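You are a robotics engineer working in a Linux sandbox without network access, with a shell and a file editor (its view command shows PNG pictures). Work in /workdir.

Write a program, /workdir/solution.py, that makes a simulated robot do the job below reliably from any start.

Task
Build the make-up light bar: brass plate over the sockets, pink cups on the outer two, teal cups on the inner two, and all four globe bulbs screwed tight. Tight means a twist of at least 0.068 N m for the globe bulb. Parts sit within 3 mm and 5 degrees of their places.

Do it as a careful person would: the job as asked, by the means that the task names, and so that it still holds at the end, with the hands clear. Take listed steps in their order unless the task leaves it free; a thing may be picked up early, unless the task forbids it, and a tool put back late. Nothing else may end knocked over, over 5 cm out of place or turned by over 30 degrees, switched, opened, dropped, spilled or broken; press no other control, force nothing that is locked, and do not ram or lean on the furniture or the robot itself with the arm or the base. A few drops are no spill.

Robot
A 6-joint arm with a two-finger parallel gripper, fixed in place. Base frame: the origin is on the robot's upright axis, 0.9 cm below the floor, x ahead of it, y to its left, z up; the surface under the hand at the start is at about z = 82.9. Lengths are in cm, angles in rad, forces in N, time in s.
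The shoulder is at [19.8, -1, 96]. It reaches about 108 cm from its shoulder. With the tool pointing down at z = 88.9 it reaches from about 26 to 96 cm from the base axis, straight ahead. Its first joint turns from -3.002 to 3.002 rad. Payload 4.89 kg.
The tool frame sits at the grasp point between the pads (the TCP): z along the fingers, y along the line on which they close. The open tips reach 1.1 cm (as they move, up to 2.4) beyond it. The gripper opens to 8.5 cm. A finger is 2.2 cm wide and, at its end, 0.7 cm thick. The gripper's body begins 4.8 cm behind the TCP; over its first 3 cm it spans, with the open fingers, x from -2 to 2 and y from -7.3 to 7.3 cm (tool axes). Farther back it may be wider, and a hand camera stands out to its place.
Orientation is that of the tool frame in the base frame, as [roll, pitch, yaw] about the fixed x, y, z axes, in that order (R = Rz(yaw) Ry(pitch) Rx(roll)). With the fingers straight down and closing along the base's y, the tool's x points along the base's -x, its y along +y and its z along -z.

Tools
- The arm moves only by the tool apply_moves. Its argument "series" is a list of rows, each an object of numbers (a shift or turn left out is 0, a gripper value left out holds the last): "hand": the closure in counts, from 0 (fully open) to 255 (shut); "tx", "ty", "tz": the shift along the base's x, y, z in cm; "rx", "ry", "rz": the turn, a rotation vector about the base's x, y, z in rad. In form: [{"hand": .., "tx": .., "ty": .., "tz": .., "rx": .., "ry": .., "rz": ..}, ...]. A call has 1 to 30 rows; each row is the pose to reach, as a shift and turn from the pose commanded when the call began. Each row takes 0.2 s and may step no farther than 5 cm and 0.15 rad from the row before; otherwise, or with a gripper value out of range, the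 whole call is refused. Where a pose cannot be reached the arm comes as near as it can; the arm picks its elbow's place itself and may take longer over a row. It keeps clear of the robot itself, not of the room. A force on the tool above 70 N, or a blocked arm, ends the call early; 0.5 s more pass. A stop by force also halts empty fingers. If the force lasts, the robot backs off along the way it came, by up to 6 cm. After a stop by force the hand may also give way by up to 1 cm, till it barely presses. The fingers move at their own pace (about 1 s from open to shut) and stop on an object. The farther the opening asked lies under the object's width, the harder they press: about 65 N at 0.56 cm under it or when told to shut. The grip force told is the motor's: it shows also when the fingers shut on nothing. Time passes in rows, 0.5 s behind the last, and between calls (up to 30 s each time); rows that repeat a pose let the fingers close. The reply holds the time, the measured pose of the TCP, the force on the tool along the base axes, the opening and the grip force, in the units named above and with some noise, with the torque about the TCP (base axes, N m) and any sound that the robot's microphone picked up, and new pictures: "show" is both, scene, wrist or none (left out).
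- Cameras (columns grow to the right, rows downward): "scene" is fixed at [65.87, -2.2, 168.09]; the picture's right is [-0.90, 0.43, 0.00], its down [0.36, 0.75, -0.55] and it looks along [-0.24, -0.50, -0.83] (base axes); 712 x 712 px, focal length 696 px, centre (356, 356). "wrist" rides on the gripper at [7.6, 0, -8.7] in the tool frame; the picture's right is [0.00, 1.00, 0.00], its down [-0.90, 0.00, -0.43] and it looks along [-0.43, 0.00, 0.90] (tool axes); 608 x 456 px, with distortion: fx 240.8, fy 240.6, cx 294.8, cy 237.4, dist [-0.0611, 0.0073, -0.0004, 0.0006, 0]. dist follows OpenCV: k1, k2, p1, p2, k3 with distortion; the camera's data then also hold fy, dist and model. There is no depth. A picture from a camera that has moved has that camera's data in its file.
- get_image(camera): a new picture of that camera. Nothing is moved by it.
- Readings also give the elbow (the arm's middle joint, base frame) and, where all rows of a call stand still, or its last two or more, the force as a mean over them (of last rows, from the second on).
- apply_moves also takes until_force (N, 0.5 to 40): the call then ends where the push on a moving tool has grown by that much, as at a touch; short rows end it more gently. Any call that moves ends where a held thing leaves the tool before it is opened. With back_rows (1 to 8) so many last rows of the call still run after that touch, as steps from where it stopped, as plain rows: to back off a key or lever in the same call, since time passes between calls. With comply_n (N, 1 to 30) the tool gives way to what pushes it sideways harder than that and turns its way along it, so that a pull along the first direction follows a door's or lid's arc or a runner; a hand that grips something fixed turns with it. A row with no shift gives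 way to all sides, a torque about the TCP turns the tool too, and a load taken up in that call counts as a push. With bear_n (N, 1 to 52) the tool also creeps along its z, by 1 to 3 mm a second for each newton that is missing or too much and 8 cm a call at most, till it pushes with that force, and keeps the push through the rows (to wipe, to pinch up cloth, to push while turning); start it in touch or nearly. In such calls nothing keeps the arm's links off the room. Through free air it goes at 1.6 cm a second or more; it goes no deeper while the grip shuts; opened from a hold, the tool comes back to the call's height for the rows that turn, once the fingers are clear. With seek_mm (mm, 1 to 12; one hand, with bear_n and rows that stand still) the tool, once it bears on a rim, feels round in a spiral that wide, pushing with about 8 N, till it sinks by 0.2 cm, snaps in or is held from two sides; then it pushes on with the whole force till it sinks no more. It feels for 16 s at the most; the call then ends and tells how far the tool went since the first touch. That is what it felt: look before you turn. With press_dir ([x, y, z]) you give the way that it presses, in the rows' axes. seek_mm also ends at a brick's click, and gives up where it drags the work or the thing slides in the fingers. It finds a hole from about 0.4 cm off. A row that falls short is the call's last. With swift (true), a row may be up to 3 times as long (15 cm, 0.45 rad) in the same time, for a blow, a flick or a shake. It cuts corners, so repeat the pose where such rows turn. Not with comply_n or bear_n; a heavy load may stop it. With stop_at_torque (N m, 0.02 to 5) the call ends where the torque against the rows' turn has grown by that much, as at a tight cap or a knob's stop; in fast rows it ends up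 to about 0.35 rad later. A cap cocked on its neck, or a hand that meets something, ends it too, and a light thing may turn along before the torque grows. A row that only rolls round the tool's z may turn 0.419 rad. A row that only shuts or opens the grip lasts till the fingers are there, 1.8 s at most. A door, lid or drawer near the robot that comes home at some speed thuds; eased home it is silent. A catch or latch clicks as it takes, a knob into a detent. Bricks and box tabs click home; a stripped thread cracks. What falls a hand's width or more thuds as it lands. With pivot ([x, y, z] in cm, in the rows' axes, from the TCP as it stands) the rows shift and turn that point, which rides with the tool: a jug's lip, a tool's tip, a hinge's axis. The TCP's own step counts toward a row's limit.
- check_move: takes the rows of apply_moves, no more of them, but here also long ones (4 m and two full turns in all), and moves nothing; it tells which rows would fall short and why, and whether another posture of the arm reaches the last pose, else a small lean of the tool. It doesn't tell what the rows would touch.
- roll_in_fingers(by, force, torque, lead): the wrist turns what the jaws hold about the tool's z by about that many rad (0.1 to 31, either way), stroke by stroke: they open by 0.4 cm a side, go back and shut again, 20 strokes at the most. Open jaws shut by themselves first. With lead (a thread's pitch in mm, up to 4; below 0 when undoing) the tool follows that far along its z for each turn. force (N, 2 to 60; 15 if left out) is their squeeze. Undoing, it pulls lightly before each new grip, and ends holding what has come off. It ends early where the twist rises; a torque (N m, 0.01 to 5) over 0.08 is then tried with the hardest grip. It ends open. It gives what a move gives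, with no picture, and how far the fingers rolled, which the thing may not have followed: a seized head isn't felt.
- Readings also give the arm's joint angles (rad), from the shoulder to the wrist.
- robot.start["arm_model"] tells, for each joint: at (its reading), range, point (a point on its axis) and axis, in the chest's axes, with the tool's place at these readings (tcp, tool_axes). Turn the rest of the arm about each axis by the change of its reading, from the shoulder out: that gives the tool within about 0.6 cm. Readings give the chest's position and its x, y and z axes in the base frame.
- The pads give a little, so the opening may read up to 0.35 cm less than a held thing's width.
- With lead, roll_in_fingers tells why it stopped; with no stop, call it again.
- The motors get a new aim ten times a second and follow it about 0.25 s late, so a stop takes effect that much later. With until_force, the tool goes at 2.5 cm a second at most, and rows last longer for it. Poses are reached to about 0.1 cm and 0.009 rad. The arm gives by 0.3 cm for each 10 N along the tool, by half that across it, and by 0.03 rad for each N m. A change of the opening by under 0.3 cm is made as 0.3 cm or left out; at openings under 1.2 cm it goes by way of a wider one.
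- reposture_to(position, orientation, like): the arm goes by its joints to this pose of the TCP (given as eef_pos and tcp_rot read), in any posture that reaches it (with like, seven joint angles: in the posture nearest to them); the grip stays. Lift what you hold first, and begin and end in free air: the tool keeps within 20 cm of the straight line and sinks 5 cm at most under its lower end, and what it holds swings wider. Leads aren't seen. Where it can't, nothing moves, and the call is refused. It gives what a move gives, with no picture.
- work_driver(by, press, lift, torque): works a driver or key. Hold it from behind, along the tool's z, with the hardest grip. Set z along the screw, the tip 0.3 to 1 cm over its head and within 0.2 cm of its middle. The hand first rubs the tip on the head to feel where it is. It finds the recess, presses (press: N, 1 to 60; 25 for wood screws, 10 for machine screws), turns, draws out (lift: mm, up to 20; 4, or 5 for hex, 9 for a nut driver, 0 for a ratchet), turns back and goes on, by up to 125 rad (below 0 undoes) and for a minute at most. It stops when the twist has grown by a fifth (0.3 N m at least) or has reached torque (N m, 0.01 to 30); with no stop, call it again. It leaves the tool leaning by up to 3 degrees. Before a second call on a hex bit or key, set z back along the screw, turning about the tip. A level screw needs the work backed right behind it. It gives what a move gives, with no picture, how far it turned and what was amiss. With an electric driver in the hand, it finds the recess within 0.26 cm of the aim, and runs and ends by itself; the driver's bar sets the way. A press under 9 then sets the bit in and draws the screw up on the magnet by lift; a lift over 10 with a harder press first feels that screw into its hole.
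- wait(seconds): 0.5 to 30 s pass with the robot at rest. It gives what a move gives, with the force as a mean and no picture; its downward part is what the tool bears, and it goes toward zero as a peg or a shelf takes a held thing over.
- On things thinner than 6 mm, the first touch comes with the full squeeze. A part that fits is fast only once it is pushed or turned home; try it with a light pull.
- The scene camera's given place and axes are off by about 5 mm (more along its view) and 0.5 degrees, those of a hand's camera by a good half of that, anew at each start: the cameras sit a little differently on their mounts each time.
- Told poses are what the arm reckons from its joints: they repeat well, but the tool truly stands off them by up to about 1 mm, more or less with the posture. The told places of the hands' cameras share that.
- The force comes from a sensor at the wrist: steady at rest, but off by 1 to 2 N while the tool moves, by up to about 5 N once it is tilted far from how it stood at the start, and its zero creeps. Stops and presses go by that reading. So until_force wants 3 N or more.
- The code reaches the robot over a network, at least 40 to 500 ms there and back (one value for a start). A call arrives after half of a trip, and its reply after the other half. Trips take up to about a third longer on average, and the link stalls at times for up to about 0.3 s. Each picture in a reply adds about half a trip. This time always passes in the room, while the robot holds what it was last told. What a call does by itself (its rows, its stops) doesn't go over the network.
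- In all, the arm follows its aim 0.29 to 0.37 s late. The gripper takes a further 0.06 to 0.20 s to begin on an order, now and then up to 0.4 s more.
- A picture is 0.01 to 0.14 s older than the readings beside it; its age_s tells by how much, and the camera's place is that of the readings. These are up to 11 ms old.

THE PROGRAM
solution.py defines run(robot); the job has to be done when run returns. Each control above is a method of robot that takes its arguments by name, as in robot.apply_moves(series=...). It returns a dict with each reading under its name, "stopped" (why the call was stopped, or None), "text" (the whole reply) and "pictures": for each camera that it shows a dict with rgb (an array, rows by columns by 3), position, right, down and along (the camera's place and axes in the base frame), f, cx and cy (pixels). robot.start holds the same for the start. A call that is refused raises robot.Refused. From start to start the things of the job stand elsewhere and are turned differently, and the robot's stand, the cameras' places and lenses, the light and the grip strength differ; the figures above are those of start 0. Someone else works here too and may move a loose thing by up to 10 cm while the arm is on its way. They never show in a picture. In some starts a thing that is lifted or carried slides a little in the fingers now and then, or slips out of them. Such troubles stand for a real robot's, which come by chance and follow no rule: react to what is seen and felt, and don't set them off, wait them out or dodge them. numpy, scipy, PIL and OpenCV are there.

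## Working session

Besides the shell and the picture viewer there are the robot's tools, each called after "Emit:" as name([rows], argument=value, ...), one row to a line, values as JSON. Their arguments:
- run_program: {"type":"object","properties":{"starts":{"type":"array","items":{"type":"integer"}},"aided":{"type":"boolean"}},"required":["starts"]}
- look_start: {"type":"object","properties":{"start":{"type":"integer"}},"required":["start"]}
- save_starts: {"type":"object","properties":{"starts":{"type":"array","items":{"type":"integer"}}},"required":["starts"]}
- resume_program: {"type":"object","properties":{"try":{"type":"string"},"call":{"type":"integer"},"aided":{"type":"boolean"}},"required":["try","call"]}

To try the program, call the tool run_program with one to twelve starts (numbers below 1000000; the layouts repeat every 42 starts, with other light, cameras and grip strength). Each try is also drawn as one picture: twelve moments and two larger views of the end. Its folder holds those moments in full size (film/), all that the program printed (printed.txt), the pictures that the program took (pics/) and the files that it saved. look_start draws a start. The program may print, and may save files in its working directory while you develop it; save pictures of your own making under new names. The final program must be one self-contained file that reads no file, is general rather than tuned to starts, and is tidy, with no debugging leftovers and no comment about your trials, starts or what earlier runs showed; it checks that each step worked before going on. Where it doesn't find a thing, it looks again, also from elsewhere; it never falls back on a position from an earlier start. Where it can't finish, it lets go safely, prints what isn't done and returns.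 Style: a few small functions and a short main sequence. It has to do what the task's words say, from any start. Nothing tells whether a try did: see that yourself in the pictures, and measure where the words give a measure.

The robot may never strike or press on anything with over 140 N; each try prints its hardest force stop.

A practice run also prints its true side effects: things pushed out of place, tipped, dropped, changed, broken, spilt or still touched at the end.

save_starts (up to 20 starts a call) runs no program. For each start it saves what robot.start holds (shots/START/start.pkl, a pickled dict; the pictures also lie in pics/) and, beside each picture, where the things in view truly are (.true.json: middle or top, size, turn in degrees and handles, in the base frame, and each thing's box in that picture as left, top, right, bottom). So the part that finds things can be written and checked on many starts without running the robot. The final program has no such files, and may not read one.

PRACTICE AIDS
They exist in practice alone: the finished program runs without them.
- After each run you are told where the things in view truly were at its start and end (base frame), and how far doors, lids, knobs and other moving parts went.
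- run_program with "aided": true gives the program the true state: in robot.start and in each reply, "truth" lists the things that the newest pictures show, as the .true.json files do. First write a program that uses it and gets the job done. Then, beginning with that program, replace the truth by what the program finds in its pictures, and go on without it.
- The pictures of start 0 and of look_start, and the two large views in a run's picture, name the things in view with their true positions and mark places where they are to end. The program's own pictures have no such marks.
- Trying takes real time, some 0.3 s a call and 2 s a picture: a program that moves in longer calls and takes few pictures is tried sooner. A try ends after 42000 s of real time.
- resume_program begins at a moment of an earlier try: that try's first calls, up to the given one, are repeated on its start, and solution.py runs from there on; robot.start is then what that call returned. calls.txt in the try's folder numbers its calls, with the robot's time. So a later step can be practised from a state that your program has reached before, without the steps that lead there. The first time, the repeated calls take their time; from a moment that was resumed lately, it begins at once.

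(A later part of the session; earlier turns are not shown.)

View /workdir/dev/m1.png

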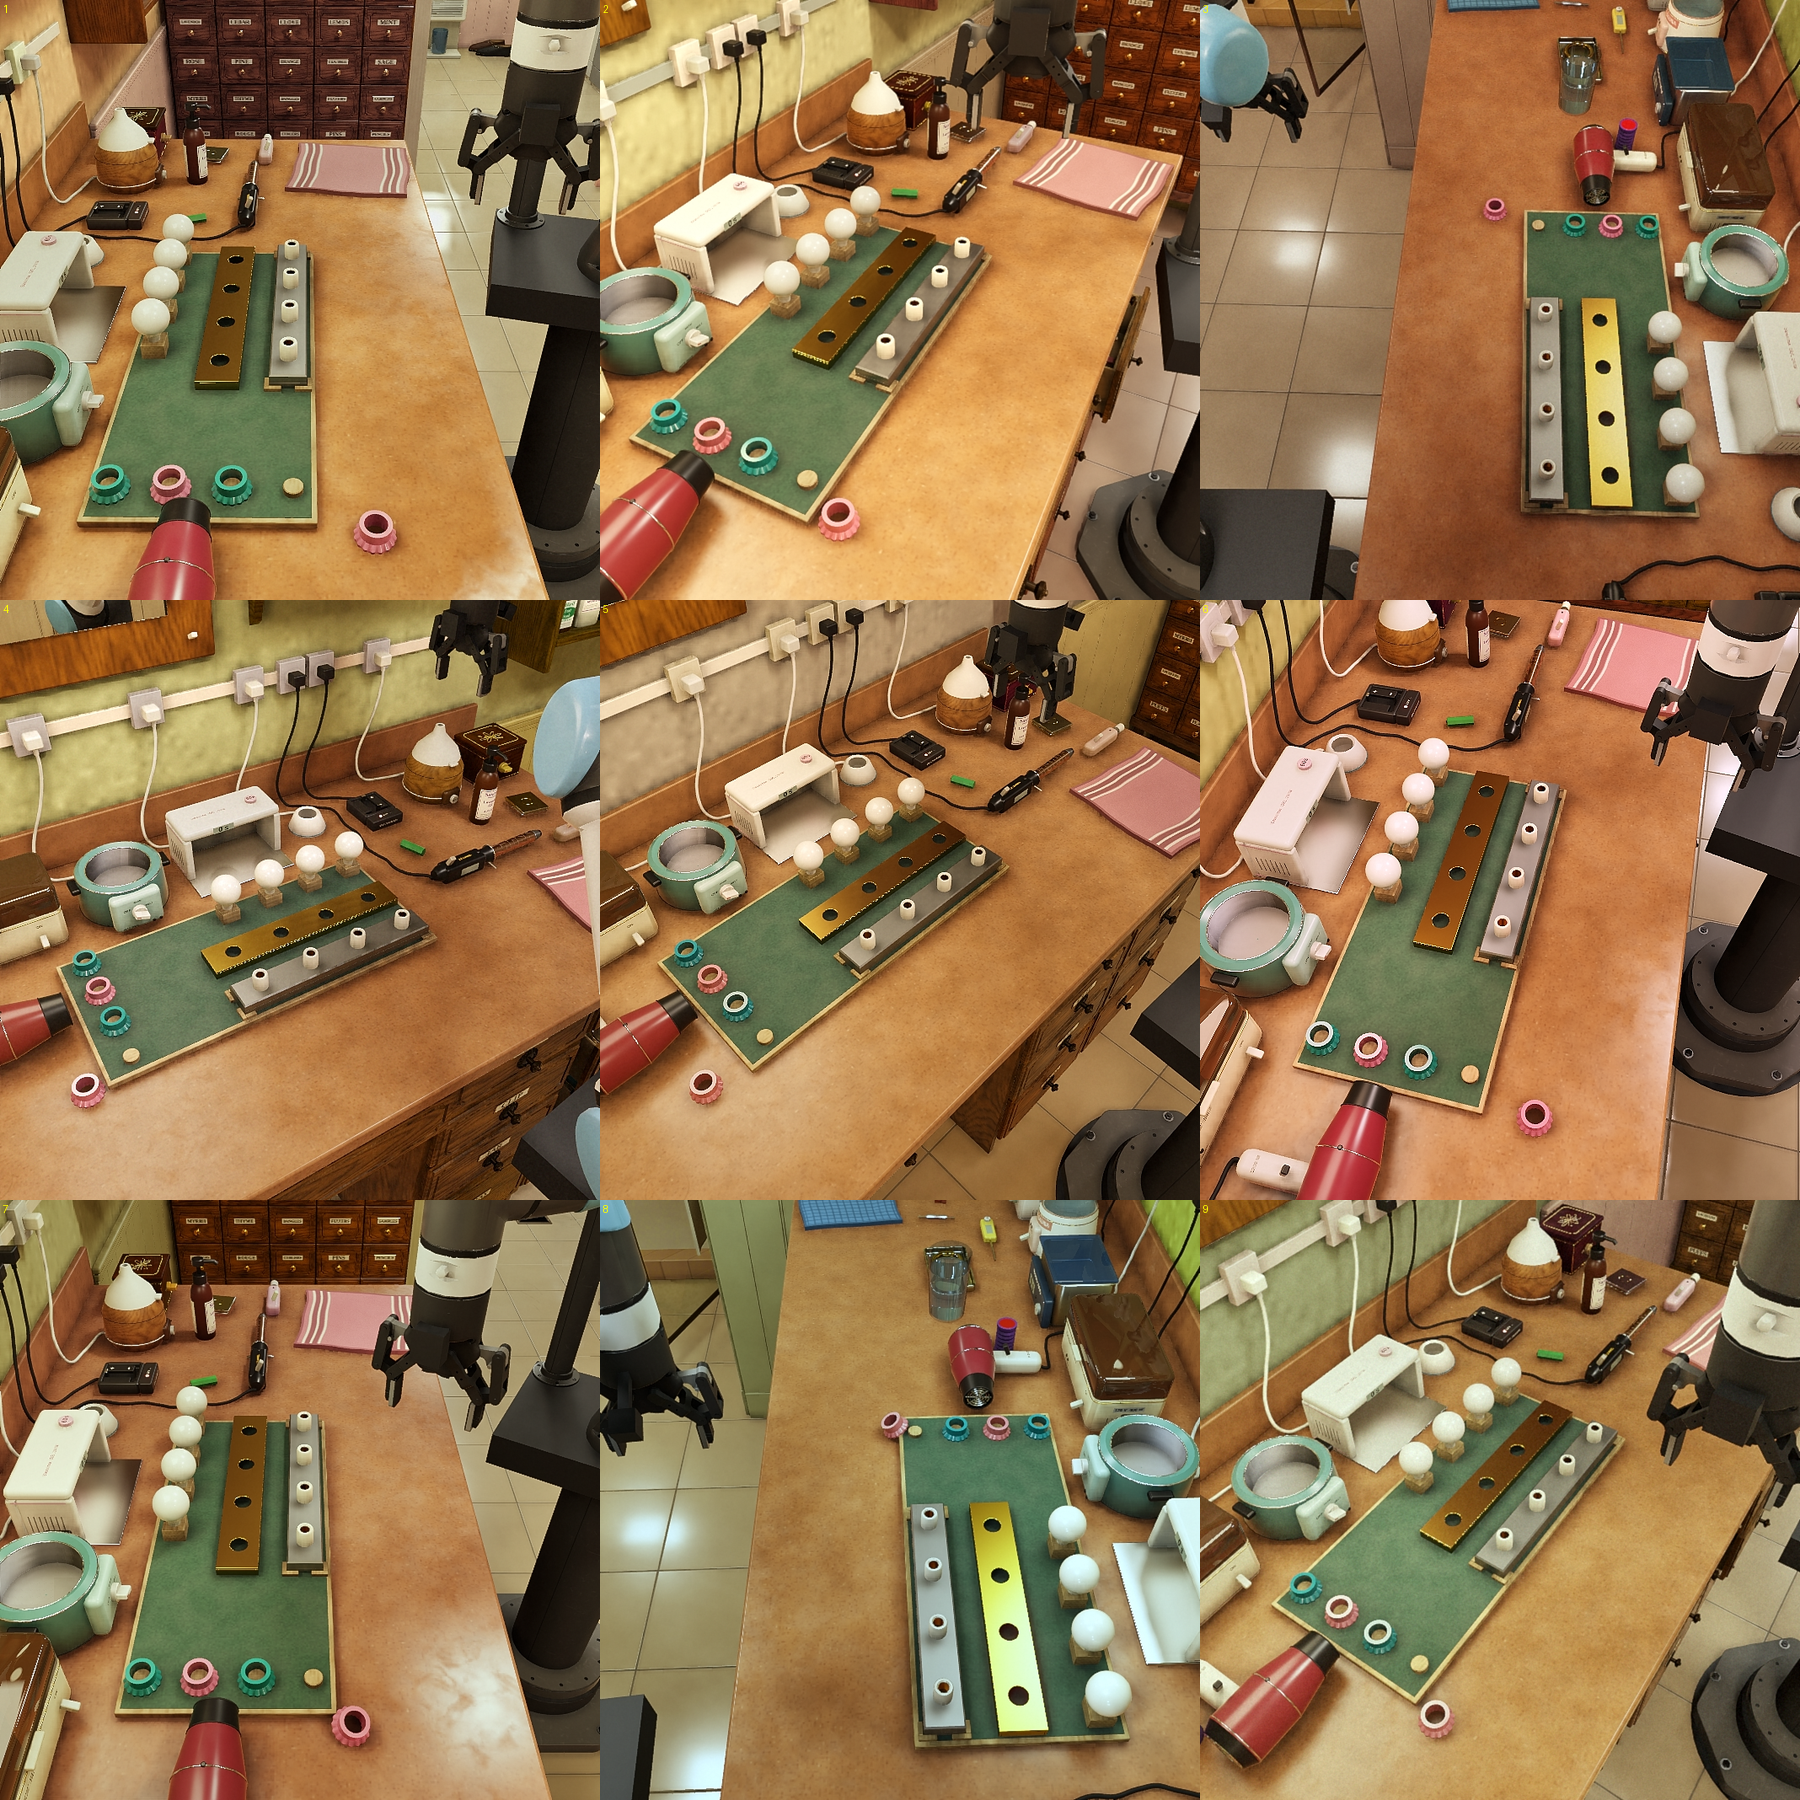

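```bash
cd /workdir; python3 -c "
import json,pickle
for i in range(20):
    d=pickle.load(open(f'shots/{i}/start.pkl','rb'))
    p=d['pictures']
    print(i,d['eef_pos'],d['tcp_rot'],p['scene']['position'],p['scene']['f'],p['wrist']['f'],d['joint angles'])
    for t in json.load(open(f'shots/{i}/pics/000_scene.true.json'))['things']:
        if any(k in t['name'] for k in ['brass','cup','bulb','base']):
            print('    ',t['name'][:10],t['centre'],t.get('size'),t.get('yaw'),t.get('tilt'),t.get('foot_top_z'))
" 
```

```text
0 [16.06, -48.8, 113.42] [-3.14, 0.002, -3.14] [ 65.87  -2.2  168.09] 695.5 240.8 [-1.641, -0.03, 0.0, 1.623, 1.595, 1.569, -1.642]
     brass cove [40.6, -57.5, 84.9] [34.0, 5.6, 1.5] -167.0 0 [84.1, 85.6]
     fluted soc [72.6, -32.1, 83.9] [4.3, 4.3, 2.0] -151.0 0 [82.9, 84.9]
     fluted soc [71.9, -46.6, 85.1] [4.3, 4.3, 2.0] -167.0 0 [84.1, 86.1]
     fluted soc [75.0, -59.5, 85.1] [4.3, 4.3, 2.0] -167.0 0 [84.1, 86.1]
     fluted soc [73.4, -53.1, 85.1] [4.3, 4.3, 2.0] -167.0 0 [84.1, 86.1]
     globe bulb [51.7, -64.3, 88.5] [5.0, 5.0, 7.9] -167.0 0 [84.5, 92.4]
     globe bulb [43.9, -66.1, 88.5] [5.0, 5.0, 7.9] -167.0 0 [84.5, 92.4]
     globe bulb [36.1, -68.0, 88.5] [5.0, 5.0, 7.9] -167.0 0 [84.5, 92.4]
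     globe bulb [28.3, -69.8, 88.5] [5.0, 5.0, 7.9] -167.0 0 [84.5, 92.4]
     light bar  [38.5, -48.7, 86.4] [33.2, 4.8, 4.6] -167.0 0 [84.1, 88.7]
1 [42.53, -21.66, 107.85] [-3.14, -0.002, -3.142] [117.24 -26.94 141.91] 826.5 240.8 [-0.853, -0.201, 0.0, 1.915, 1.714, 1.574, -0.855]
     brass cove [39.1, -58.8, 83.7] [34.0, 5.6, 1.5] -166.0 0 [82.9, 84.4]
     fluted soc [71.3, -31.6, 82.7] [4.3, 4.3, 2.0] 20.0 0 [81.7, 83.7]
     fluted soc [70.3, -47.5, 83.9] [4.3, 4.3, 2.0] -166.0 0 [82.9, 84.9]
     fluted soc [73.6, -60.2, 83.9] [4.3, 4.3, 2.0] -166.0 0 [82.9, 84.9]
     fluted soc [71.9, -53.8, 83.9] [4.3, 4.3, 2.0] -166.0 0 [82.9, 84.9]
     globe bulb [50.3, -65.5, 87.3] [5.0, 5.0, 7.9] -166.0 0 [83.3, 91.2]
     globe bulb [42.6, -67.5, 87.3] [5.0, 5.0, 7.9] -166.0 0 [83.3, 91.2]
     globe bulb [34.8, -69.4, 87.3] [5.0, 5.0, 7.9] -166.0 0 [83.3, 91.2]
     globe bulb [27.1, -71.4, 87.3] [5.0, 5.0, 7.9] -166.0 0 [83.3, 91.2]
     light bar  [36.9, -50.1, 85.2] [33.2, 4.8, 4.6] -166.0 0 [82.9, 87.5]
2 [31.18, -46.58, 117.21] [3.141, 0.0, -3.142] [ 98.42 -42.83 145.78] 796.4 240.8 [-1.332, 0.051, 0.0, 1.445, 1.496, 1.571, -1.332]
     brass cove [21.4, -66.1, 84.6] [34.0, 5.6, 1.5] 167.0 0 [83.8, 85.3]
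     fluted soc [59.0, -59.1, 83.6] [4.3, 4.3, 2.0] -138.0 0 [82.6, 84.6]
     fluted soc [54.3, -70.2, 84.8] [4.3, 4.3, 2.0] 167.0 0 [83.8, 85.8]
     fluted soc [51.4, -83.0, 84.8] [4.3, 4.3, 2.0] 167.0 0 [83.8, 85.8]
     fluted soc [52.8, -76.6, 84.8] [4.3, 4.3, 2.0] 167.0 0 [83.8, 85.8]
     globe bulb [28.3, -77.1, 88.2] [5.0, 5.0, 7.9] 167.0 0 [84.2, 92.1]
     globe bulb [20.5, -75.3, 88.2] [5.0, 5.0, 7.9] 167.0 0 [84.2, 92.1]
     globe bulb [12.7, -73.6, 88.2] [5.0, 5.0, 7.9] 167.0 0 [84.2, 92.1]
     globe bulb [4.9, -71.8, 88.2] [5.0, 5.0, 7.9] 167.0 0 [84.2, 92.1]
     light bar  [23.4, -57.3, 86.1] [33.2, 4.8, 4.6] 167.0 0 [83.8, 88.4]
3 [54.14, -14.62, 113.76] [3.142, 0.002, 3.141] [ -9.39 -46.48 171.5 ] 748.9 240.8 [-0.565, -0.017, 0.0, 1.602, 1.587, 1.571, -0.564]
     brass cove [29.9, -62.9, 83.7] [34.0, 5.6, 1.5] 179.0 0 [83.0, 84.5]
     fluted soc [67.7, -45.9, 82.8] [4.3, 4.3, 2.0] 147.0 0 [81.8, 83.8]
     fluted soc [63.0, -60.4, 84.0] [4.3, 4.3, 2.0] 179.0 0 [83.0, 85.0]
     fluted soc [62.7, -73.6, 84.0] [4.3, 4.3, 2.0] 179.0 0 [83.0, 85.0]
     fluted soc [62.9, -67.0, 84.0] [4.3, 4.3, 2.0] 179.0 0 [83.0, 85.0]
     globe bulb [38.9, -72.3, 87.3] [5.0, 5.0, 7.9] 179.0 0 [83.4, 91.3]
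     globe bulb [30.9, -72.1, 87.3] [5.0, 5.0, 7.9] 179.0 0 [83.4, 91.3]
     globe bulb [22.9, -71.9, 87.3] [5.0, 5.0, 7.9] 179.0 0 [83.4, 91.3]
     globe bulb [14.9, -71.7, 87.3] [5.0, 5.0, 7.9] 179.0 0 [83.4, 91.3]
4 [-23.02, -74.11, 111.88] [3.141, 0.0, -3.141] [ 66.23  -2.23 157.29] 793.6 240.8 [-2.114, 0.808, 0.0, 0.485, 1.293, 1.571, -2.114]
     brass cove [16.4, -66.4, 83.0] [34.0, 5.6, 1.5] 174.0 0 [82.2, 83.7]
     fluted soc [57.0, -59.3, 82.0] [4.3, 4.3, 2.0] -35.0 0 [81.0, 83.0]
     fluted soc [49.5, -66.6, 83.2] [4.3, 4.3, 2.0] 174.0 0 [82.2, 84.2]
     fluted soc [48.1, -79.8, 83.2] [4.3, 4.3, 2.0] 174.0 0 [82.2, 84.2]
     fluted soc [48.8, -73.2, 83.2] [4.3, 4.3, 2.0] 174.0 0 [82.2, 84.2]
     globe bulb [24.5, -76.5, 86.6] [5.0, 5.0, 7.9] 174.0 0 [82.6, 90.5]
     globe bulb [16.6, -75.6, 86.6] [5.0, 5.0, 7.9] 174.0 0 [82.6, 90.5]
     globe bulb [8.6, -74.8, 86.6] [5.0, 5.0, 7.9] 174.0 0 [82.6, 90.5]
     globe bulb [0.7, -73.9, 86.6] [5.0, 5.0, 7.9] 174.0 0 [82.6, 90.5]
5 [6.29, -59.84, 109.92] [-3.141, 0.0, -3.141] [ 74.65  -9.08 159.58] 731.0 240.8 [-1.792, 0.22, 0.0, 1.436, 1.656, 1.571, -1.792]
     brass cove [28.9, -65.0, 83.0] [34.0, 5.6, 1.5] -176.0 0 [82.2, 83.7]
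     fluted soc [71.0, -52.5, 82.0] [4.3, 4.3, 2.0] -2.0 0 [81.0, 83.0]
     fluted soc [61.6, -59.6, 83.2] [4.3, 4.3, 2.0] -176.0 0 [82.2, 84.2]
     fluted soc [62.5, -72.8, 83.2] [4.3, 4.3, 2.0] -176.0 0 [82.2, 84.2]
     fluted soc [62.0, -66.2, 83.2] [4.3, 4.3, 2.0] -176.0 0 [82.2, 84.2]
     globe bulb [38.7, -73.6, 86.6] [5.0, 5.0, 7.9] -176.0 0 [82.6, 90.5]
     globe bulb [30.7, -74.1, 86.6] [5.0, 5.0, 7.9] -176.0 0 [82.6, 90.5]
     globe bulb [22.7, -74.6, 86.6] [5.0, 5.0, 7.9] -176.0 0 [82.6, 90.5]
     globe bulb [14.7, -75.1, 86.6] [5.0, 5.0, 7.9] -176.0 0 [82.6, 90.5]
     light bar  [28.3, -56.0, 84.5] [33.2, 4.8, 4.6] -176.0 0 [82.2, 86.8]
6 [35.79, -25.53, 109.26] [-3.142, 0.0, -3.142] [ 95.66 -20.89 164.48] 789.3 240.8 [-1.056, -0.291, 0.0, 1.946, 1.655, 1.571, -1.056]
     brass cove [42.0, -54.1, 83.7] [34.0, 5.6, 1.5] -168.0 0 [82.9, 84.4]
     fluted soc [73.0, -28.0, 82.7] [4.3, 4.3, 2.0] 58.0 0 [81.7, 83.7]
     fluted soc [73.5, -43.7, 83.9] [4.3, 4.3, 2.0] -168.0 0 [82.9, 84.9]
     fluted soc [76.4, -56.6, 83.9] [4.3, 4.3, 2.0] -168.0 0 [82.9, 84.9]
     fluted soc [74.9, -50.2, 83.9] [4.3, 4.3, 2.0] -168.0 0 [82.9, 84.9]
     globe bulb [53.0, -61.1, 87.3] [5.0, 5.0, 7.9] -168.0 0 [83.3, 91.2]
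     globe bulb [45.2, -62.8, 87.3] [5.0, 5.0, 7.9] -168.0 0 [83.3, 91.2]
     globe bulb [37.3, -64.6, 87.3] [5.0, 5.0, 7.9] -168.0 0 [83.3, 91.2]
     globe bulb [29.5, -66.3, 87.3] [5.0, 5.0, 7.9] -168.0 0 [83.3, 91.2]
     light bar  [40.0, -45.3, 85.2] [33.2, 4.8, 4.6] -168.0 0 [82.9, 87.5]
7 [53.7, -21.66, 108.45] [-3.142, 0.0, -3.14] [115.94  -3.09 153.89] 808.6 240.8 [-0.686, 0.044, 0.0, 1.676, 1.719, 1.571, -0.688]
     brass cove [54.1, -48.4, 84.8] [34.0, 5.6, 1.5] -150.0 0 [84.1, 85.6]
     fluted soc [80.5, -16.8, 84.4] [4.3, 4.3, 2.0] 113.0 17 [82.6, 86.3]
     fluted soc [81.0, -29.0, 85.1] [4.3, 4.3, 2.0] -150.0 0 [84.1, 86.1]
     fluted soc [87.6, -40.4, 85.1] [4.3, 4.3, 2.0] -150.0 0 [84.1, 86.1]
     fluted soc [84.3, -34.7, 85.1] [4.3, 4.3, 2.0] -150.0 0 [84.1, 86.1]
     globe bulb [66.7, -51.8, 88.4] [5.0, 5.0, 7.9] -150.0 0 [84.5, 92.4]
     globe bulb [59.8, -55.8, 88.4] [5.0, 5.0, 7.9] -150.0 0 [84.5, 92.4]
     globe bulb [52.9, -59.8, 88.4] [5.0, 5.0, 7.9] -150.0 0 [84.5, 92.4]
     globe bulb [46.0, -63.8, 88.4] [5.0, 5.0, 7.9] -150.0 0 [84.5, 92.4]
     light bar  [49.6, -40.6, 86.4] [33.2, 4.8, 4.6] -150.0 0 [84.1, 88.7]
8 [32.19, -29.64, 108.13] [3.142, -0.002, 3.141] [-24.99 -49.2  162.5 ] 827.9 240.8 [-1.192, -0.279, 0.0, 1.965, 1.686, 1.573, -1.192]
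     brass cove [20.7, -68.3, 84.2] [34.0, 5.6, 1.5] 175.0 0 [83.5, 85.0]
     fluted soc [56.4, -58.1, 84.1] [4.3, 4.3, 2.0] -118.0 28 [82.0, 86.3]
     fluted soc [53.9, -67.9, 84.5] [4.3, 4.3, 2.0] 175.0 0 [83.5, 85.5]
     fluted soc [52.7, -81.1, 84.5] [4.3, 4.3, 2.0] 175.0 0 [83.5, 85.5]
     fluted soc [53.3, -74.5, 84.5] [4.3, 4.3, 2.0] 175.0 0 [83.5, 85.5]
     globe bulb [29.1, -78.3, 87.8] [5.0, 5.0, 7.9] 175.0 0 [83.9, 91.8]
     globe bulb [21.1, -77.6, 87.8] [5.0, 5.0, 7.9] 175.0 0 [83.9, 91.8]
     globe bulb [13.1, -76.9, 87.8] [5.0, 5.0, 7.9] 175.0 0 [83.9, 91.8]
     globe bulb [5.2, -76.2, 87.8] [5.0, 5.0, 7.9] 175.0 0 [83.9, 91.8]
     light bar  [21.5, -59.3, 85.8] [33.2, 4.8, 4.6] 175.0 0 [83.5, 88.1]
9 [47.9, -29.08, 117.57] [-3.141, 0.0, 3.142] [ 91.69 -21.07 160.82] 795.4 240.8 [-0.873, 0.003, 0.0, 1.484, 1.487, 1.571, -0.873]
     brass cove [32.7, -63.0, 83.8] [34.0, 5.6, 1.5] -179.0 0 [83.1, 84.6]
     fluted soc [69.6, -47.0, 82.9] [4.3, 4.3, 2.0] -47.0 0 [81.9, 83.9]
     fluted soc [65.7, -59.3, 84.1] [4.3, 4.3, 2.0] -179.0 0 [83.1, 85.1]
     fluted soc [65.9, -72.5, 84.1] [4.3, 4.3, 2.0] -179.0 0 [83.1, 85.1]
     fluted soc [65.8, -65.9, 84.1] [4.3, 4.3, 2.0] -179.0 0 [83.1, 85.1]
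     globe bulb [42.1, -72.1, 87.4] [5.0, 5.0, 7.9] -179.0 0 [83.5, 91.4]
     globe bulb [34.1, -72.2, 87.4] [5.0, 5.0, 7.9] -179.0 0 [83.5, 91.4]
     globe bulb [26.1, -72.3, 87.4] [5.0, 5.0, 7.9] -179.0 0 [83.5, 91.4]
     globe bulb [18.1, -72.4, 87.4] [5.0, 5.0, 7.9] -179.0 0 [83.5, 91.4]
     light bar  [32.6, -54.0, 85.4] [33.2, 4.8, 4.6] -179.0 0 [83.1, 87.7]
10 [53.26, -17.57, 114.54] [-3.142, 0.002, 3.142] [ 80.19  64.8  172.15] 645.2 240.8 [-0.625, -0.014, 0.0, 1.58, 1.566, 1.569, -0.625]
     brass cove [65.0, 17.9, 84.3] [34.0, 5.6, 1.5] -105.0 0 [83.6, 85.1]
     fluted soc [57.4, 54.9, 83.4] [4.3, 4.3, 2.0] -34.0 0 [82.4, 84.4]
     fluted soc [70.2, 50.7, 84.6] [4.3, 4.3, 2.0] -105.0 0 [83.6, 85.6]
     fluted soc [82.9, 47.4, 84.6] [4.3, 4.3, 2.0] -105.0 0 [83.6, 85.6]
     fluted soc [76.5, 49.0, 84.6] [4.3, 4.3, 2.0] -105.0 0 [83.6, 85.6]
     globe bulb [76.2, 24.5, 87.9] [5.0, 5.0, 7.9] -105.0 0 [84.0, 91.9]
     globe bulb [74.2, 16.8, 87.9] [5.0, 5.0, 7.9] -105.0 0 [84.0, 91.9]
     globe bulb [72.2, 9.0, 87.9] [5.0, 5.0, 7.9] -105.0 0 [84.0, 91.9]
     globe bulb [70.2, 1.3, 87.9] [5.0, 5.0, 7.9] -105.0 0 [84.0, 91.9]
11 [1.78, -47.44, 117.91] [-3.14, 0.0, -3.142] [-19.04 -73.98 161.64] 967.5 240.8 [-1.946, -0.079, 0.0, 1.555, 1.477, 1.571, -1.946]
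     brass cove [40.3, -59.9, 84.3] [34.0, 5.6, 1.5] -170.0 0 [83.6, 85.1]
     fluted soc [72.0, -35.6, 83.4] [4.3, 4.3, 2.0] 171.0 0 [82.4, 84.4]
     fluted soc [72.2, -51.1, 84.6] [4.3, 4.3, 2.0] -170.0 0 [83.6, 85.6]
     fluted soc [74.5, -64.1, 84.6] [4.3, 4.3, 2.0] -170.0 0 [83.6, 85.6]
     fluted soc [73.4, -57.6, 84.6] [4.3, 4.3, 2.0] -170.0 0 [83.6, 85.6]
     globe bulb [50.9, -67.4, 87.9] [5.0, 5.0, 7.9] -170.0 0 [84.0, 91.9]
     globe bulb [43.0, -68.8, 87.9] [5.0, 5.0, 7.9] -170.0 0 [84.0, 91.9]
     globe bulb [35.1, -70.1, 87.9] [5.0, 5.0, 7.9] -170.0 0 [84.0, 91.9]
     globe bulb [27.3, -71.5, 87.9] [5.0, 5.0, 7.9] -170.0 0 [84.0, 91.9]
12 [54.34, 20.09, 118.34] [-3.141, 0.0, 3.142] [ 85.26  77.77 160.06] 732.1 240.8 [0.136, 0.037, 0.0, 1.429, 1.468, 1.571, 0.134]
     brass cove [60.1, 21.1, 84.1] [34.0, 5.6, 1.5] -91.0 0 [83.4, 84.9]
     fluted soc [45.9, 58.4, 83.2] [4.3, 4.3, 2.0] 47.0 0 [82.2, 84.2]
     fluted soc [57.7, 54.2, 84.4] [4.3, 4.3, 2.0] -91.0 0 [83.4, 85.4]
     fluted soc [70.9, 53.8, 84.4] [4.3, 4.3, 2.0] -91.0 0 [83.4, 85.4]
     fluted soc [64.3, 54.0, 84.4] [4.3, 4.3, 2.0] -91.0 0 [83.4, 85.4]
     globe bulb [69.6, 30.0, 87.7] [5.0, 5.0, 7.9] -91.0 0 [83.8, 91.7]
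     globe bulb [69.4, 22.0, 87.7] [5.0, 5.0, 7.9] -91.0 0 [83.8, 91.7]
     globe bulb [69.2, 14.0, 87.7] [5.0, 5.0, 7.9] -91.0 0 [83.8, 91.7]
     globe bulb [68.9, 6.0, 87.7] [5.0, 5.0, 7.9] -91.0 0 [83.8, 91.7]
     light bar  [51.1, 21.3, 85.7] [33.2, 4.8, 4.6] -91.0 0 [83.4, 88.0]
13 [57.25, -4.9, 110.62] [3.141, 0.002, 3.141] [ 75.38 -52.61 147.46] 849.2 240.8 [-0.36, 0.014, 0.0, 1.651, 1.667, 1.569, -0.36]
     brass cove [62.3, -0.1, 83.7] [34.0, 5.6, 1.5] -88.0 0 [82.9, 84.4]
     fluted soc [51.5, 42.1, 82.7] [4.3, 4.3, 2.0] 165.0 0 [81.7, 83.7]
     fluted soc [57.8, 32.8, 83.9] [4.3, 4.3, 2.0] -88.0 0 [82.9, 84.9]
     fluted soc [71.0, 33.3, 83.9] [4.3, 4.3, 2.0] -88.0 0 [82.9, 84.9]
     fluted soc [64.4, 33.0, 83.9] [4.3, 4.3, 2.0] -88.0 0 [82.9, 84.9]
     globe bulb [71.1, 9.4, 87.3] [5.0, 5.0, 7.9] -88.0 0 [83.3, 91.2]
     globe bulb [71.4, 1.4, 87.3] [5.0, 5.0, 7.9] -88.0 0 [83.3, 91.2]
     globe bulb [71.7, -6.5, 87.3] [5.0, 5.0, 7.9] -88.0 0 [83.3, 91.2]
     globe bulb [72.0, -14.5, 87.3] [5.0, 5.0, 7.9] -88.0 0 [83.3, 91.2]
     light bar  [53.3, -0.4, 85.2] [33.2, 4.8, 4.6] -88.0 0 [82.9, 87.5]
14 [3.85, -55.93, 110.2] [-3.142, 0.0, 3.141] [120.02 -20.26 177.39] 978.1 240.8 [-1.852, 0.126, 0.0, 1.541, 1.667, 1.571, -1.852]
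     brass cove [29.0, -60.5, 84.2] [34.0, 5.6, 1.5] 177.0 0 [83.4, 84.9]
     fluted soc [65.0, -43.7, 83.2] [4.3, 4.3, 2.0] -148.0 0 [82.2, 84.2]
     fluted soc [62.1, -58.8, 84.4] [4.3, 4.3, 2.0] 177.0 0 [83.4, 85.4]
     fluted soc [61.5, -72.0, 84.4] [4.3, 4.3, 2.0] 177.0 0 [83.4, 85.4]
     fluted soc [61.8, -65.4, 84.4] [4.3, 4.3, 2.0] 177.0 0 [83.4, 85.4]
     globe bulb [37.7, -70.1, 87.8] [5.0, 5.0, 7.9] 177.0 0 [83.8, 91.7]
     globe bulb [29.7, -69.8, 87.8] [5.0, 5.0, 7.9] 177.0 0 [83.8, 91.7]
     globe bulb [21.8, -69.4, 87.8] [5.0, 5.0, 7.9] 177.0 0 [83.8, 91.7]
     globe bulb [13.8, -69.0, 87.8] [5.0, 5.0, 7.9] 177.0 0 [83.8, 91.7]
     light bar  [29.4, -51.5, 85.7] [33.2, 4.8, 4.6] 177.0 0 [83.4, 88.0]
15 [44.44, 34.11, 113.72] [3.142, 0.0, -3.142] [ 78.08 -23.89 152.33] 774.6 240.8 [0.463, 0.01, 0.0, 1.576, 1.587, 1.571, 0.463]
     brass cove [59.8, 21.7, 83.9] [34.0, 5.6, 1.5] -90.0 0 [83.1, 84.6]
     fluted soc [41.7, 55.1, 82.9] [4.3, 4.3, 2.0] -41.0 0 [81.9, 83.9]
     fluted soc [56.8, 54.8, 84.1] [4.3, 4.3, 2.0] -90.0 0 [83.1, 85.1]
     fluted soc [70.0, 54.7, 84.1] [4.3, 4.3, 2.0] -90.0 0 [83.1, 85.1]
     fluted soc [63.4, 54.7, 84.1] [4.3, 4.3, 2.0] -90.0 0 [83.1, 85.1]
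     globe bulb [69.1, 30.9, 87.5] [5.0, 5.0, 7.9] -90.0 0 [83.5, 91.4]
     globe bulb [69.1, 22.9, 87.5] [5.0, 5.0, 7.9] -90.0 0 [83.5, 91.4]
     globe bulb [69.0, 14.9, 87.5] [5.0, 5.0, 7.9] -90.0 0 [83.5, 91.4]
     globe bulb [68.9, 6.9, 87.5] [5.0, 5.0, 7.9] -90.0 0 [83.5, 91.4]
     light bar  [50.8, 21.8, 85.4] [33.2, 4.8, 4.6] -90.0 0 [83.1, 87.7]
16 [49.08, -27.05, 117.24] [-3.141, 0.0, 3.141] [-15.99 -75.29 159.16] 694.6 240.8 [-0.827, 0.0, 0.0, 1.496, 1.496, 1.571, -0.827]
     brass cove [26.3, -63.0, 83.0] [34.0, 5.6, 1.5] -172.0 0 [82.2, 83.7]
     fluted soc [65.2, -48.5, 82.0] [4.3, 4.3, 2.0] -168.0 0 [81.0, 83.0]
     fluted soc [58.5, -54.9, 83.2] [4.3, 4.3, 2.0] -172.0 0 [82.2, 84.2]
     fluted soc [60.4, -68.0, 83.2] [4.3, 4.3, 2.0] -172.0 0 [82.2, 84.2]
     fluted soc [59.4, -61.5, 83.2] [4.3, 4.3, 2.0] -172.0 0 [82.2, 84.2]
     globe bulb [36.7, -70.8, 86.6] [5.0, 5.0, 7.9] -172.0 0 [82.6, 90.5]
     globe bulb [28.8, -72.0, 86.6] [5.0, 5.0, 7.9] -172.0 0 [82.6, 90.5]
     globe bulb [20.9, -73.1, 86.6] [5.0, 5.0, 7.9] -172.0 0 [82.6, 90.5]
     globe bulb [13.0, -74.3, 86.6] [5.0, 5.0, 7.9] -172.0 0 [82.6, 90.5]
17 [39.81, -29.43, 116.37] [3.141, 0.0, 3.138] [ 86.77 -42.04 161.24] 797.8 240.8 [-1.019, -0.15, 0.0, 1.656, 1.506, 1.571, -1.016]
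     brass cove [15.9, -66.1, 83.5] [34.0, 5.6, 1.5] 170.0 0 [82.8, 84.3]
     fluted soc [55.3, -56.6, 82.6] [4.3, 4.3, 2.0] 85.0 0 [81.6, 83.6]
     fluted soc [48.9, -68.6, 83.8] [4.3, 4.3, 2.0] 170.0 0 [82.8, 84.8]
     fluted soc [46.6, -81.6, 83.8] [4.3, 4.3, 2.0] 170.0 0 [82.8, 84.8]
     fluted soc [47.8, -75.1, 83.8] [4.3, 4.3, 2.0] 170.0 0 [82.8, 84.8]
     globe bulb [23.3, -76.8, 87.1] [5.0, 5.0, 7.9] 170.0 0 [83.2, 91.1]
     globe bulb [15.4, -75.4, 87.1] [5.0, 5.0, 7.9] 170.0 0 [83.2, 91.1]
     globe bulb [7.6, -74.0, 87.1] [5.0, 5.0, 7.9] 170.0 0 [83.2, 91.1]
     globe bulb [-0.3, -72.6, 87.1] [5.0, 5.0, 7.9] 170.0 0 [83.2, 91.1]
18 [44.95, 32.86, 110.66] [-3.142, 0.0, -3.141] [ 37.61 -21.28 159.01] 871.7 240.8 [0.435, 0.003, 0.0, 1.66, 1.663, 1.571, 0.435]
     brass cove [66.6, 17.8, 83.6] [34.0, 5.6, 1.5] -102.0 0 [82.9, 84.4]
     fluted soc [55.8, 55.5, 82.7] [4.3, 4.3, 2.0] 29.0 0 [81.7, 83.7]
     fluted soc [70.0, 50.8, 83.9] [4.3, 4.3, 2.0] -102.0 0 [82.9, 84.9]
     fluted soc [83.0, 48.1, 83.9] [4.3, 4.3, 2.0] -102.0 0 [82.9, 84.9]
     fluted soc [76.5, 49.5, 83.9] [4.3, 4.3, 2.0] -102.0 0 [82.9, 84.9]
     globe bulb [77.5, 25.0, 87.2] [5.0, 5.0, 7.9] -102.0 0 [83.3, 91.2]
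     globe bulb [75.9, 17.1, 87.2] [5.0, 5.0, 7.9] -102.0 0 [83.3, 91.2]
     globe bulb [74.2, 9.3, 87.2] [5.0, 5.0, 7.9] -102.0 0 [83.3, 91.2]
     globe bulb [72.6, 1.4, 87.2] [5.0, 5.0, 7.9] -102.0 0 [83.3, 91.2]
     light bar  [57.8, 19.6, 85.2] [33.2, 4.8, 4.6] -102.0 0 [82.9, 87.5]
19 [34.43, -45.97, 117.32] [3.142, 0.002, -3.14] [-23.33 -57.86 153.64] 815.1 240.8 [-1.269, 0.077, 0.0, 1.414, 1.491, 1.569, -1.271]
     brass cove [26.2, -68.5, 84.3] [34.0, 5.6, 1.5] 171.0 0 [83.6, 85.1]
     fluted soc [67.1, -61.7, 83.4] [4.3, 4.3, 2.0] -75.0 0 [82.4, 84.4]
     fluted soc [59.3, -70.6, 84.6] [4.3, 4.3, 2.0] 171.0 0 [83.6, 85.6]
     fluted soc [57.2, -83.6, 84.6] [4.3, 4.3, 2.0] 171.0 0 [83.6, 85.6]
     fluted soc [58.2, -77.1, 84.6] [4.3, 4.3, 2.0] 171.0 0 [83.6, 85.6]
     globe bulb [33.8, -79.1, 87.9] [5.0, 5.0, 7.9] 171.0 0 [84.0, 91.9]
     globe bulb [25.9, -77.8, 87.9] [5.0, 5.0, 7.9] 171.0 0 [84.0, 91.9]
     globe bulb [18.0, -76.5, 87.9] [5.0, 5.0, 7.9] 171.0 0 [84.0, 91.9]
     globe bulb [10.1, -75.2, 87.9] [5.0, 5.0, 7.9] 171.0 0 [84.0, 91.9]
     light bar  [27.6, -59.6, 85.9] [33.2, 4.8, 4.6] 171.0 0 [83.6, 88.2]
```

View /workdir/dev/m2.png

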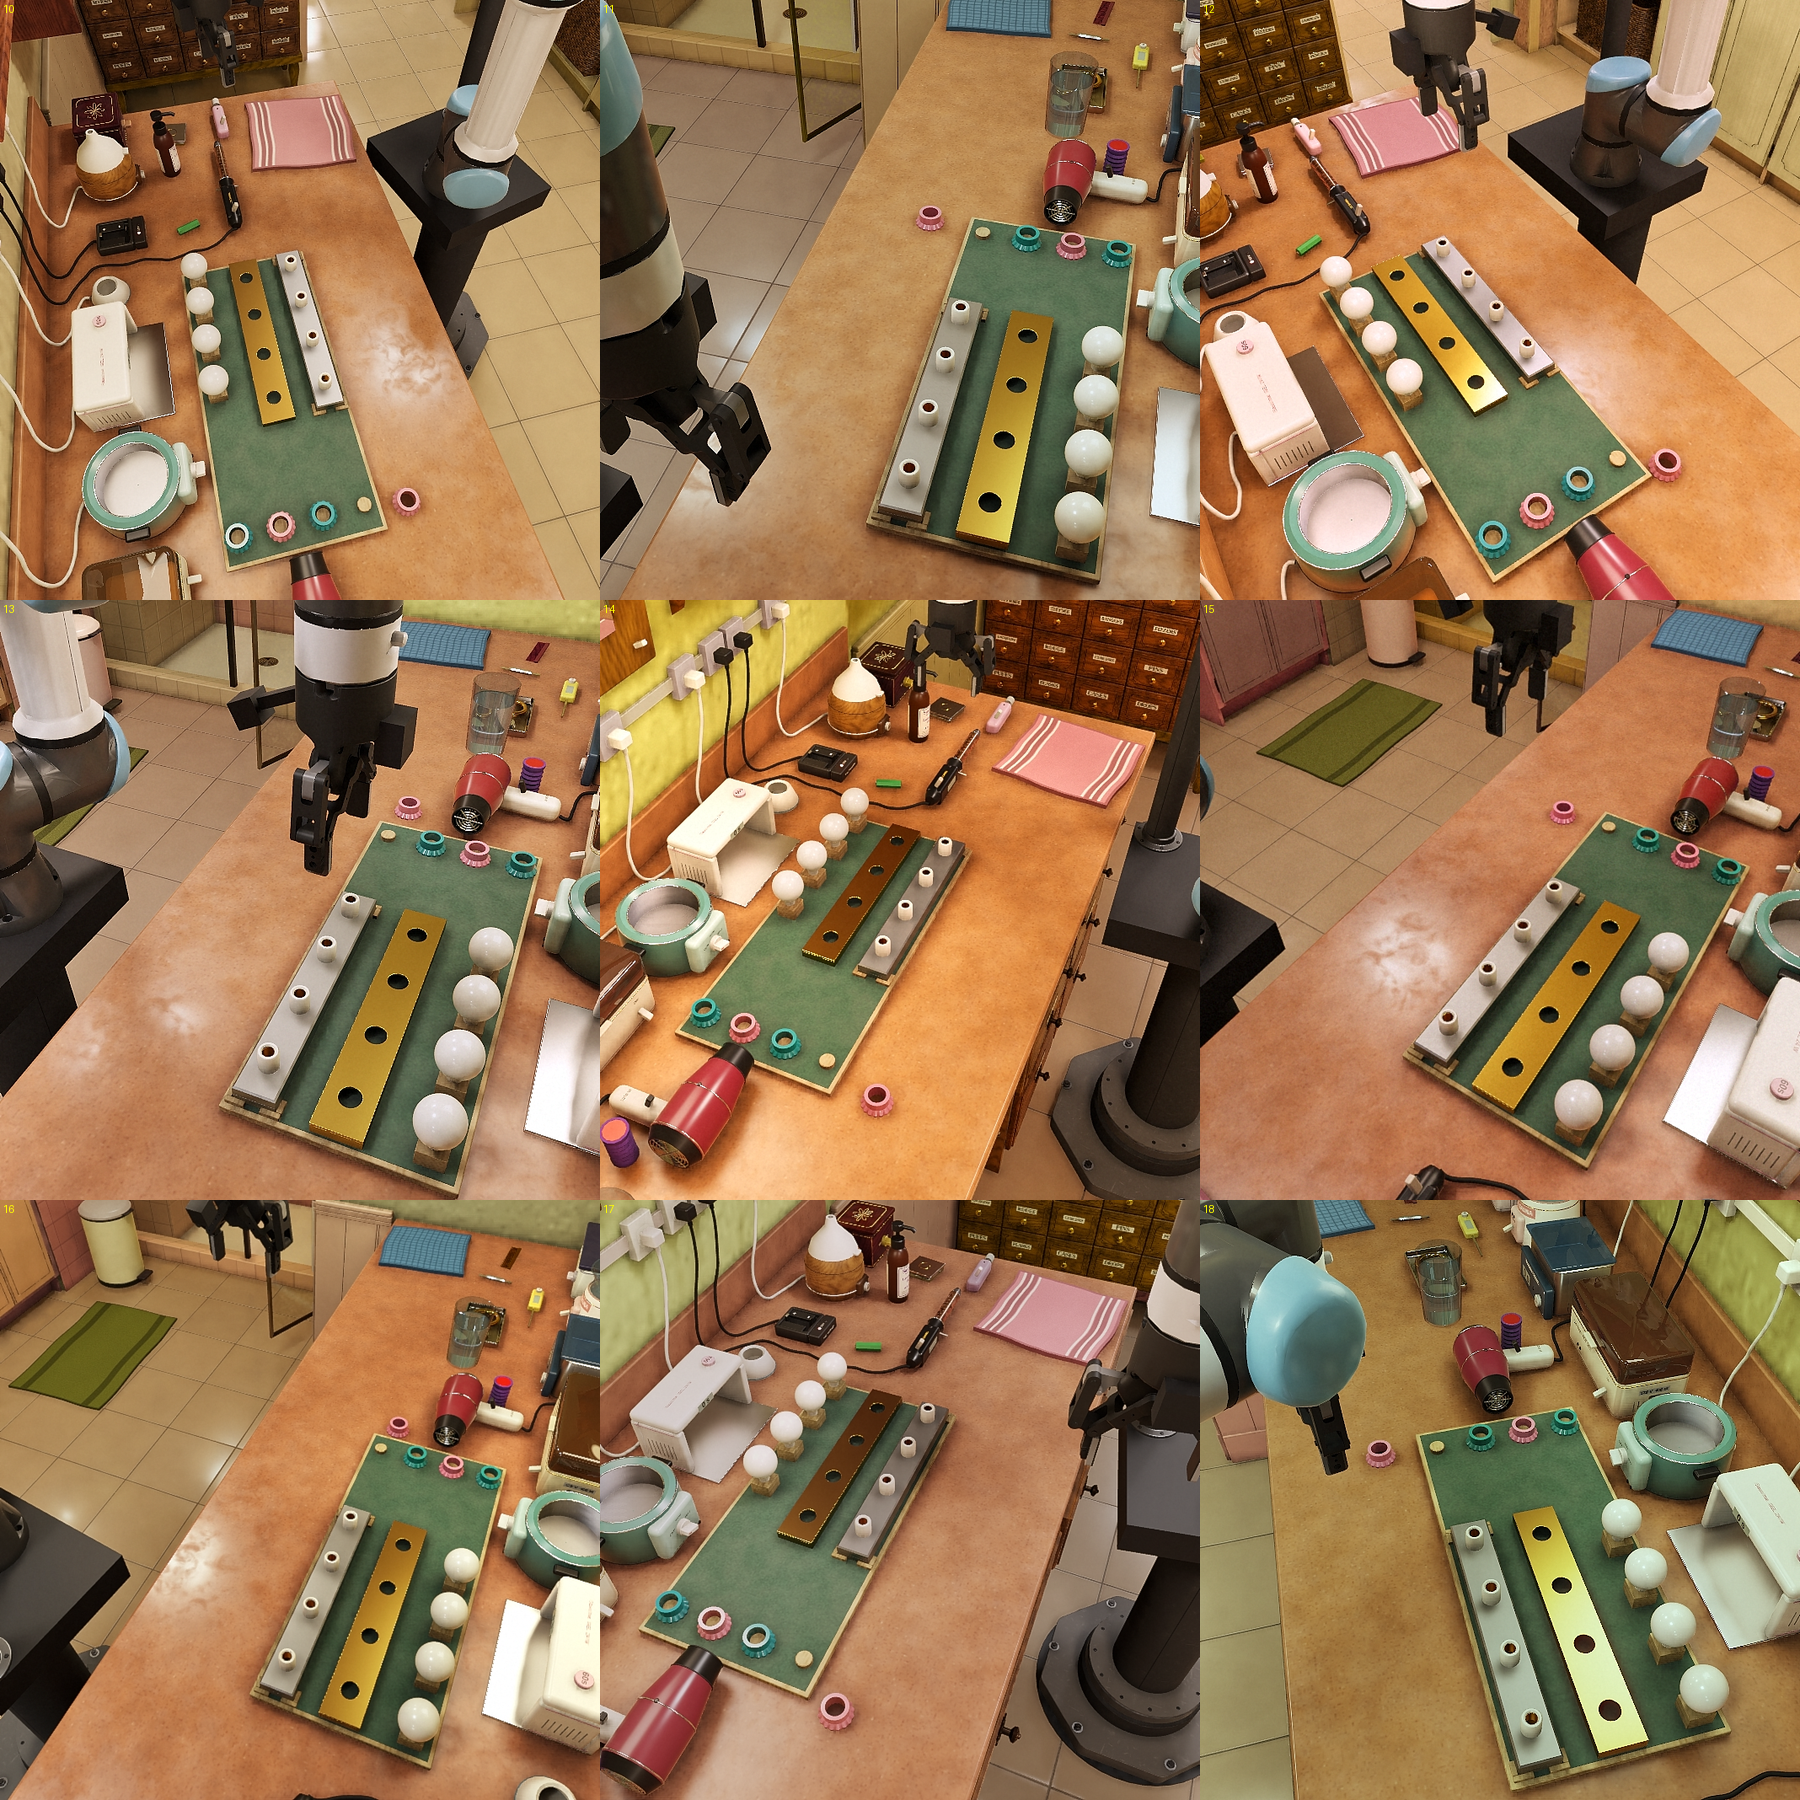

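Emit:
look_start(start=3)

```text
clock: 0.0
eef_pos: [54.14, -14.62, 113.76]
tcp_rot: [3.142, 0.002, 3.141]
contact_force: [0.0, 0.0, 0.0]
torque: [0.0, 0.0, 0.0]
width: 8.52
gripper_force: 0.1
joint angles: [-0.565, -0.017, 0.0, 1.602, 1.587, 1.571, -0.564]
elbow: [5.81, 1.01, 138.5]
chest position: [0.01, -0.01, 96.0]
chest axes: [[1.0, 0.0001, 0.0], [-0.0001, 1.0, 0.0], [0.0, 0.0, 1.0]]
pictures: runs/002_start3/pics/000_scene.png, runs/002_start3/pics/000_wrist.png
```

View /workdir/runs/002_start3/pics/000_scene.png

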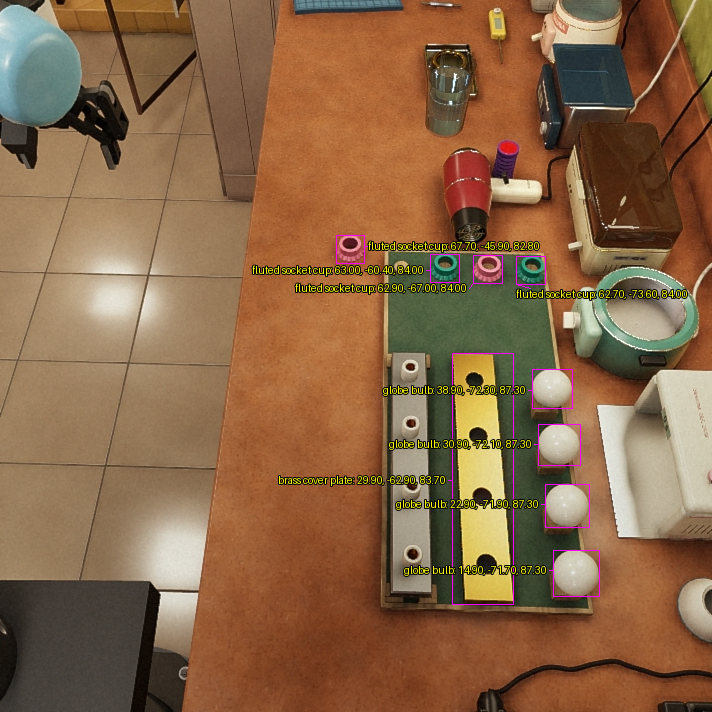

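Emit:
save_starts(starts=[20,21,22,23,24,25,26,27,28,29,30,31,32,33,34,35,36,37,38,39])

```text
shots/20: start.pkl, pics/000_scene.true.json, pics/000_wrist.true.json
shots/21: start.pkl, pics/000_scene.true.json, pics/000_wrist.true.json
shots/22: start.pkl, pics/000_scene.true.json, pics/000_wrist.true.json
shots/23: start.pkl, pics/000_scene.true.json, pics/000_wrist.true.json
shots/24: start.pkl, pics/000_scene.true.json, pics/000_wrist.true.json
shots/25: start.pkl, pics/000_scene.true.json, pics/000_wrist.true.json
shots/26: start.pkl, pics/000_scene.true.json, pics/000_wrist.true.json
shots/27: start.pkl, pics/000_scene.true.json, pics/000_wrist.true.json
shots/28: start.pkl, pics/000_scene.true.json, pics/000_wrist.true.json
shots/29: start.pkl, pics/000_scene.true.json, pics/000_wrist.true.json
shots/30: start.pkl, pics/000_scene.true.json, pics/000_wrist.true.json
shots/31: start.pkl, pics/000_scene.true.json, pics/000_wrist.true.json
shots/32: start.pkl, pics/000_scene.true.json, pics/000_wrist.true.json
shots/33: start.pkl, pics/000_scene.true.json, pics/000_wrist.true.json
shots/34: start.pkl, pics/000_scene.true.json, pics/000_wrist.true.json
shots/35: start.pkl, pics/000_scene.true.json, pics/000_wrist.true.json
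shots/36: start.pkl, pics/000_scene.true.json, pics/000_wrist.true.json
shots/37: start.pkl, pics/000_scene.true.json, pics/000_wrist.true.json
shots/38: start.pkl, pics/000_scene.true.json, pics/000_wrist.true.json
shots/39: start.pkl, pics/000_scene.true.json, pics/000_wrist.true.json
```

Emit:
save_starts(starts=[40,41,42,43,49,50,84,91,92,133,134])

```text
shots/40: start.pkl, pics/000_scene.true.json, pics/000_wrist.true.json
shots/41: start.pkl, pics/000_scene.true.json, pics/000_wrist.true.json
shots/42: start.pkl, pics/000_scene.true.json, pics/000_wrist.true.json
shots/43: start.pkl, pics/000_scene.true.json, pics/000_wrist.true.json
shots/49: start.pkl, pics/000_scene.true.json, pics/000_wrist.true.json
shots/50: start.pkl, pics/000_scene.true.json, pics/000_wrist.true.json
shots/84: start.pkl, pics/000_scene.true.json, pics/000_wrist.true.json
shots/91: start.pkl, pics/000_scene.true.json, pics/000_wrist.true.json
shots/92: start.pkl, pics/000_scene.true.json, pics/000_wrist.true.json
shots/133: start.pkl, pics/000_scene.true.json, pics/000_wrist.true.json
shots/134: start.pkl, pics/000_scene.true.json, pics/000_wrist.true.json
```

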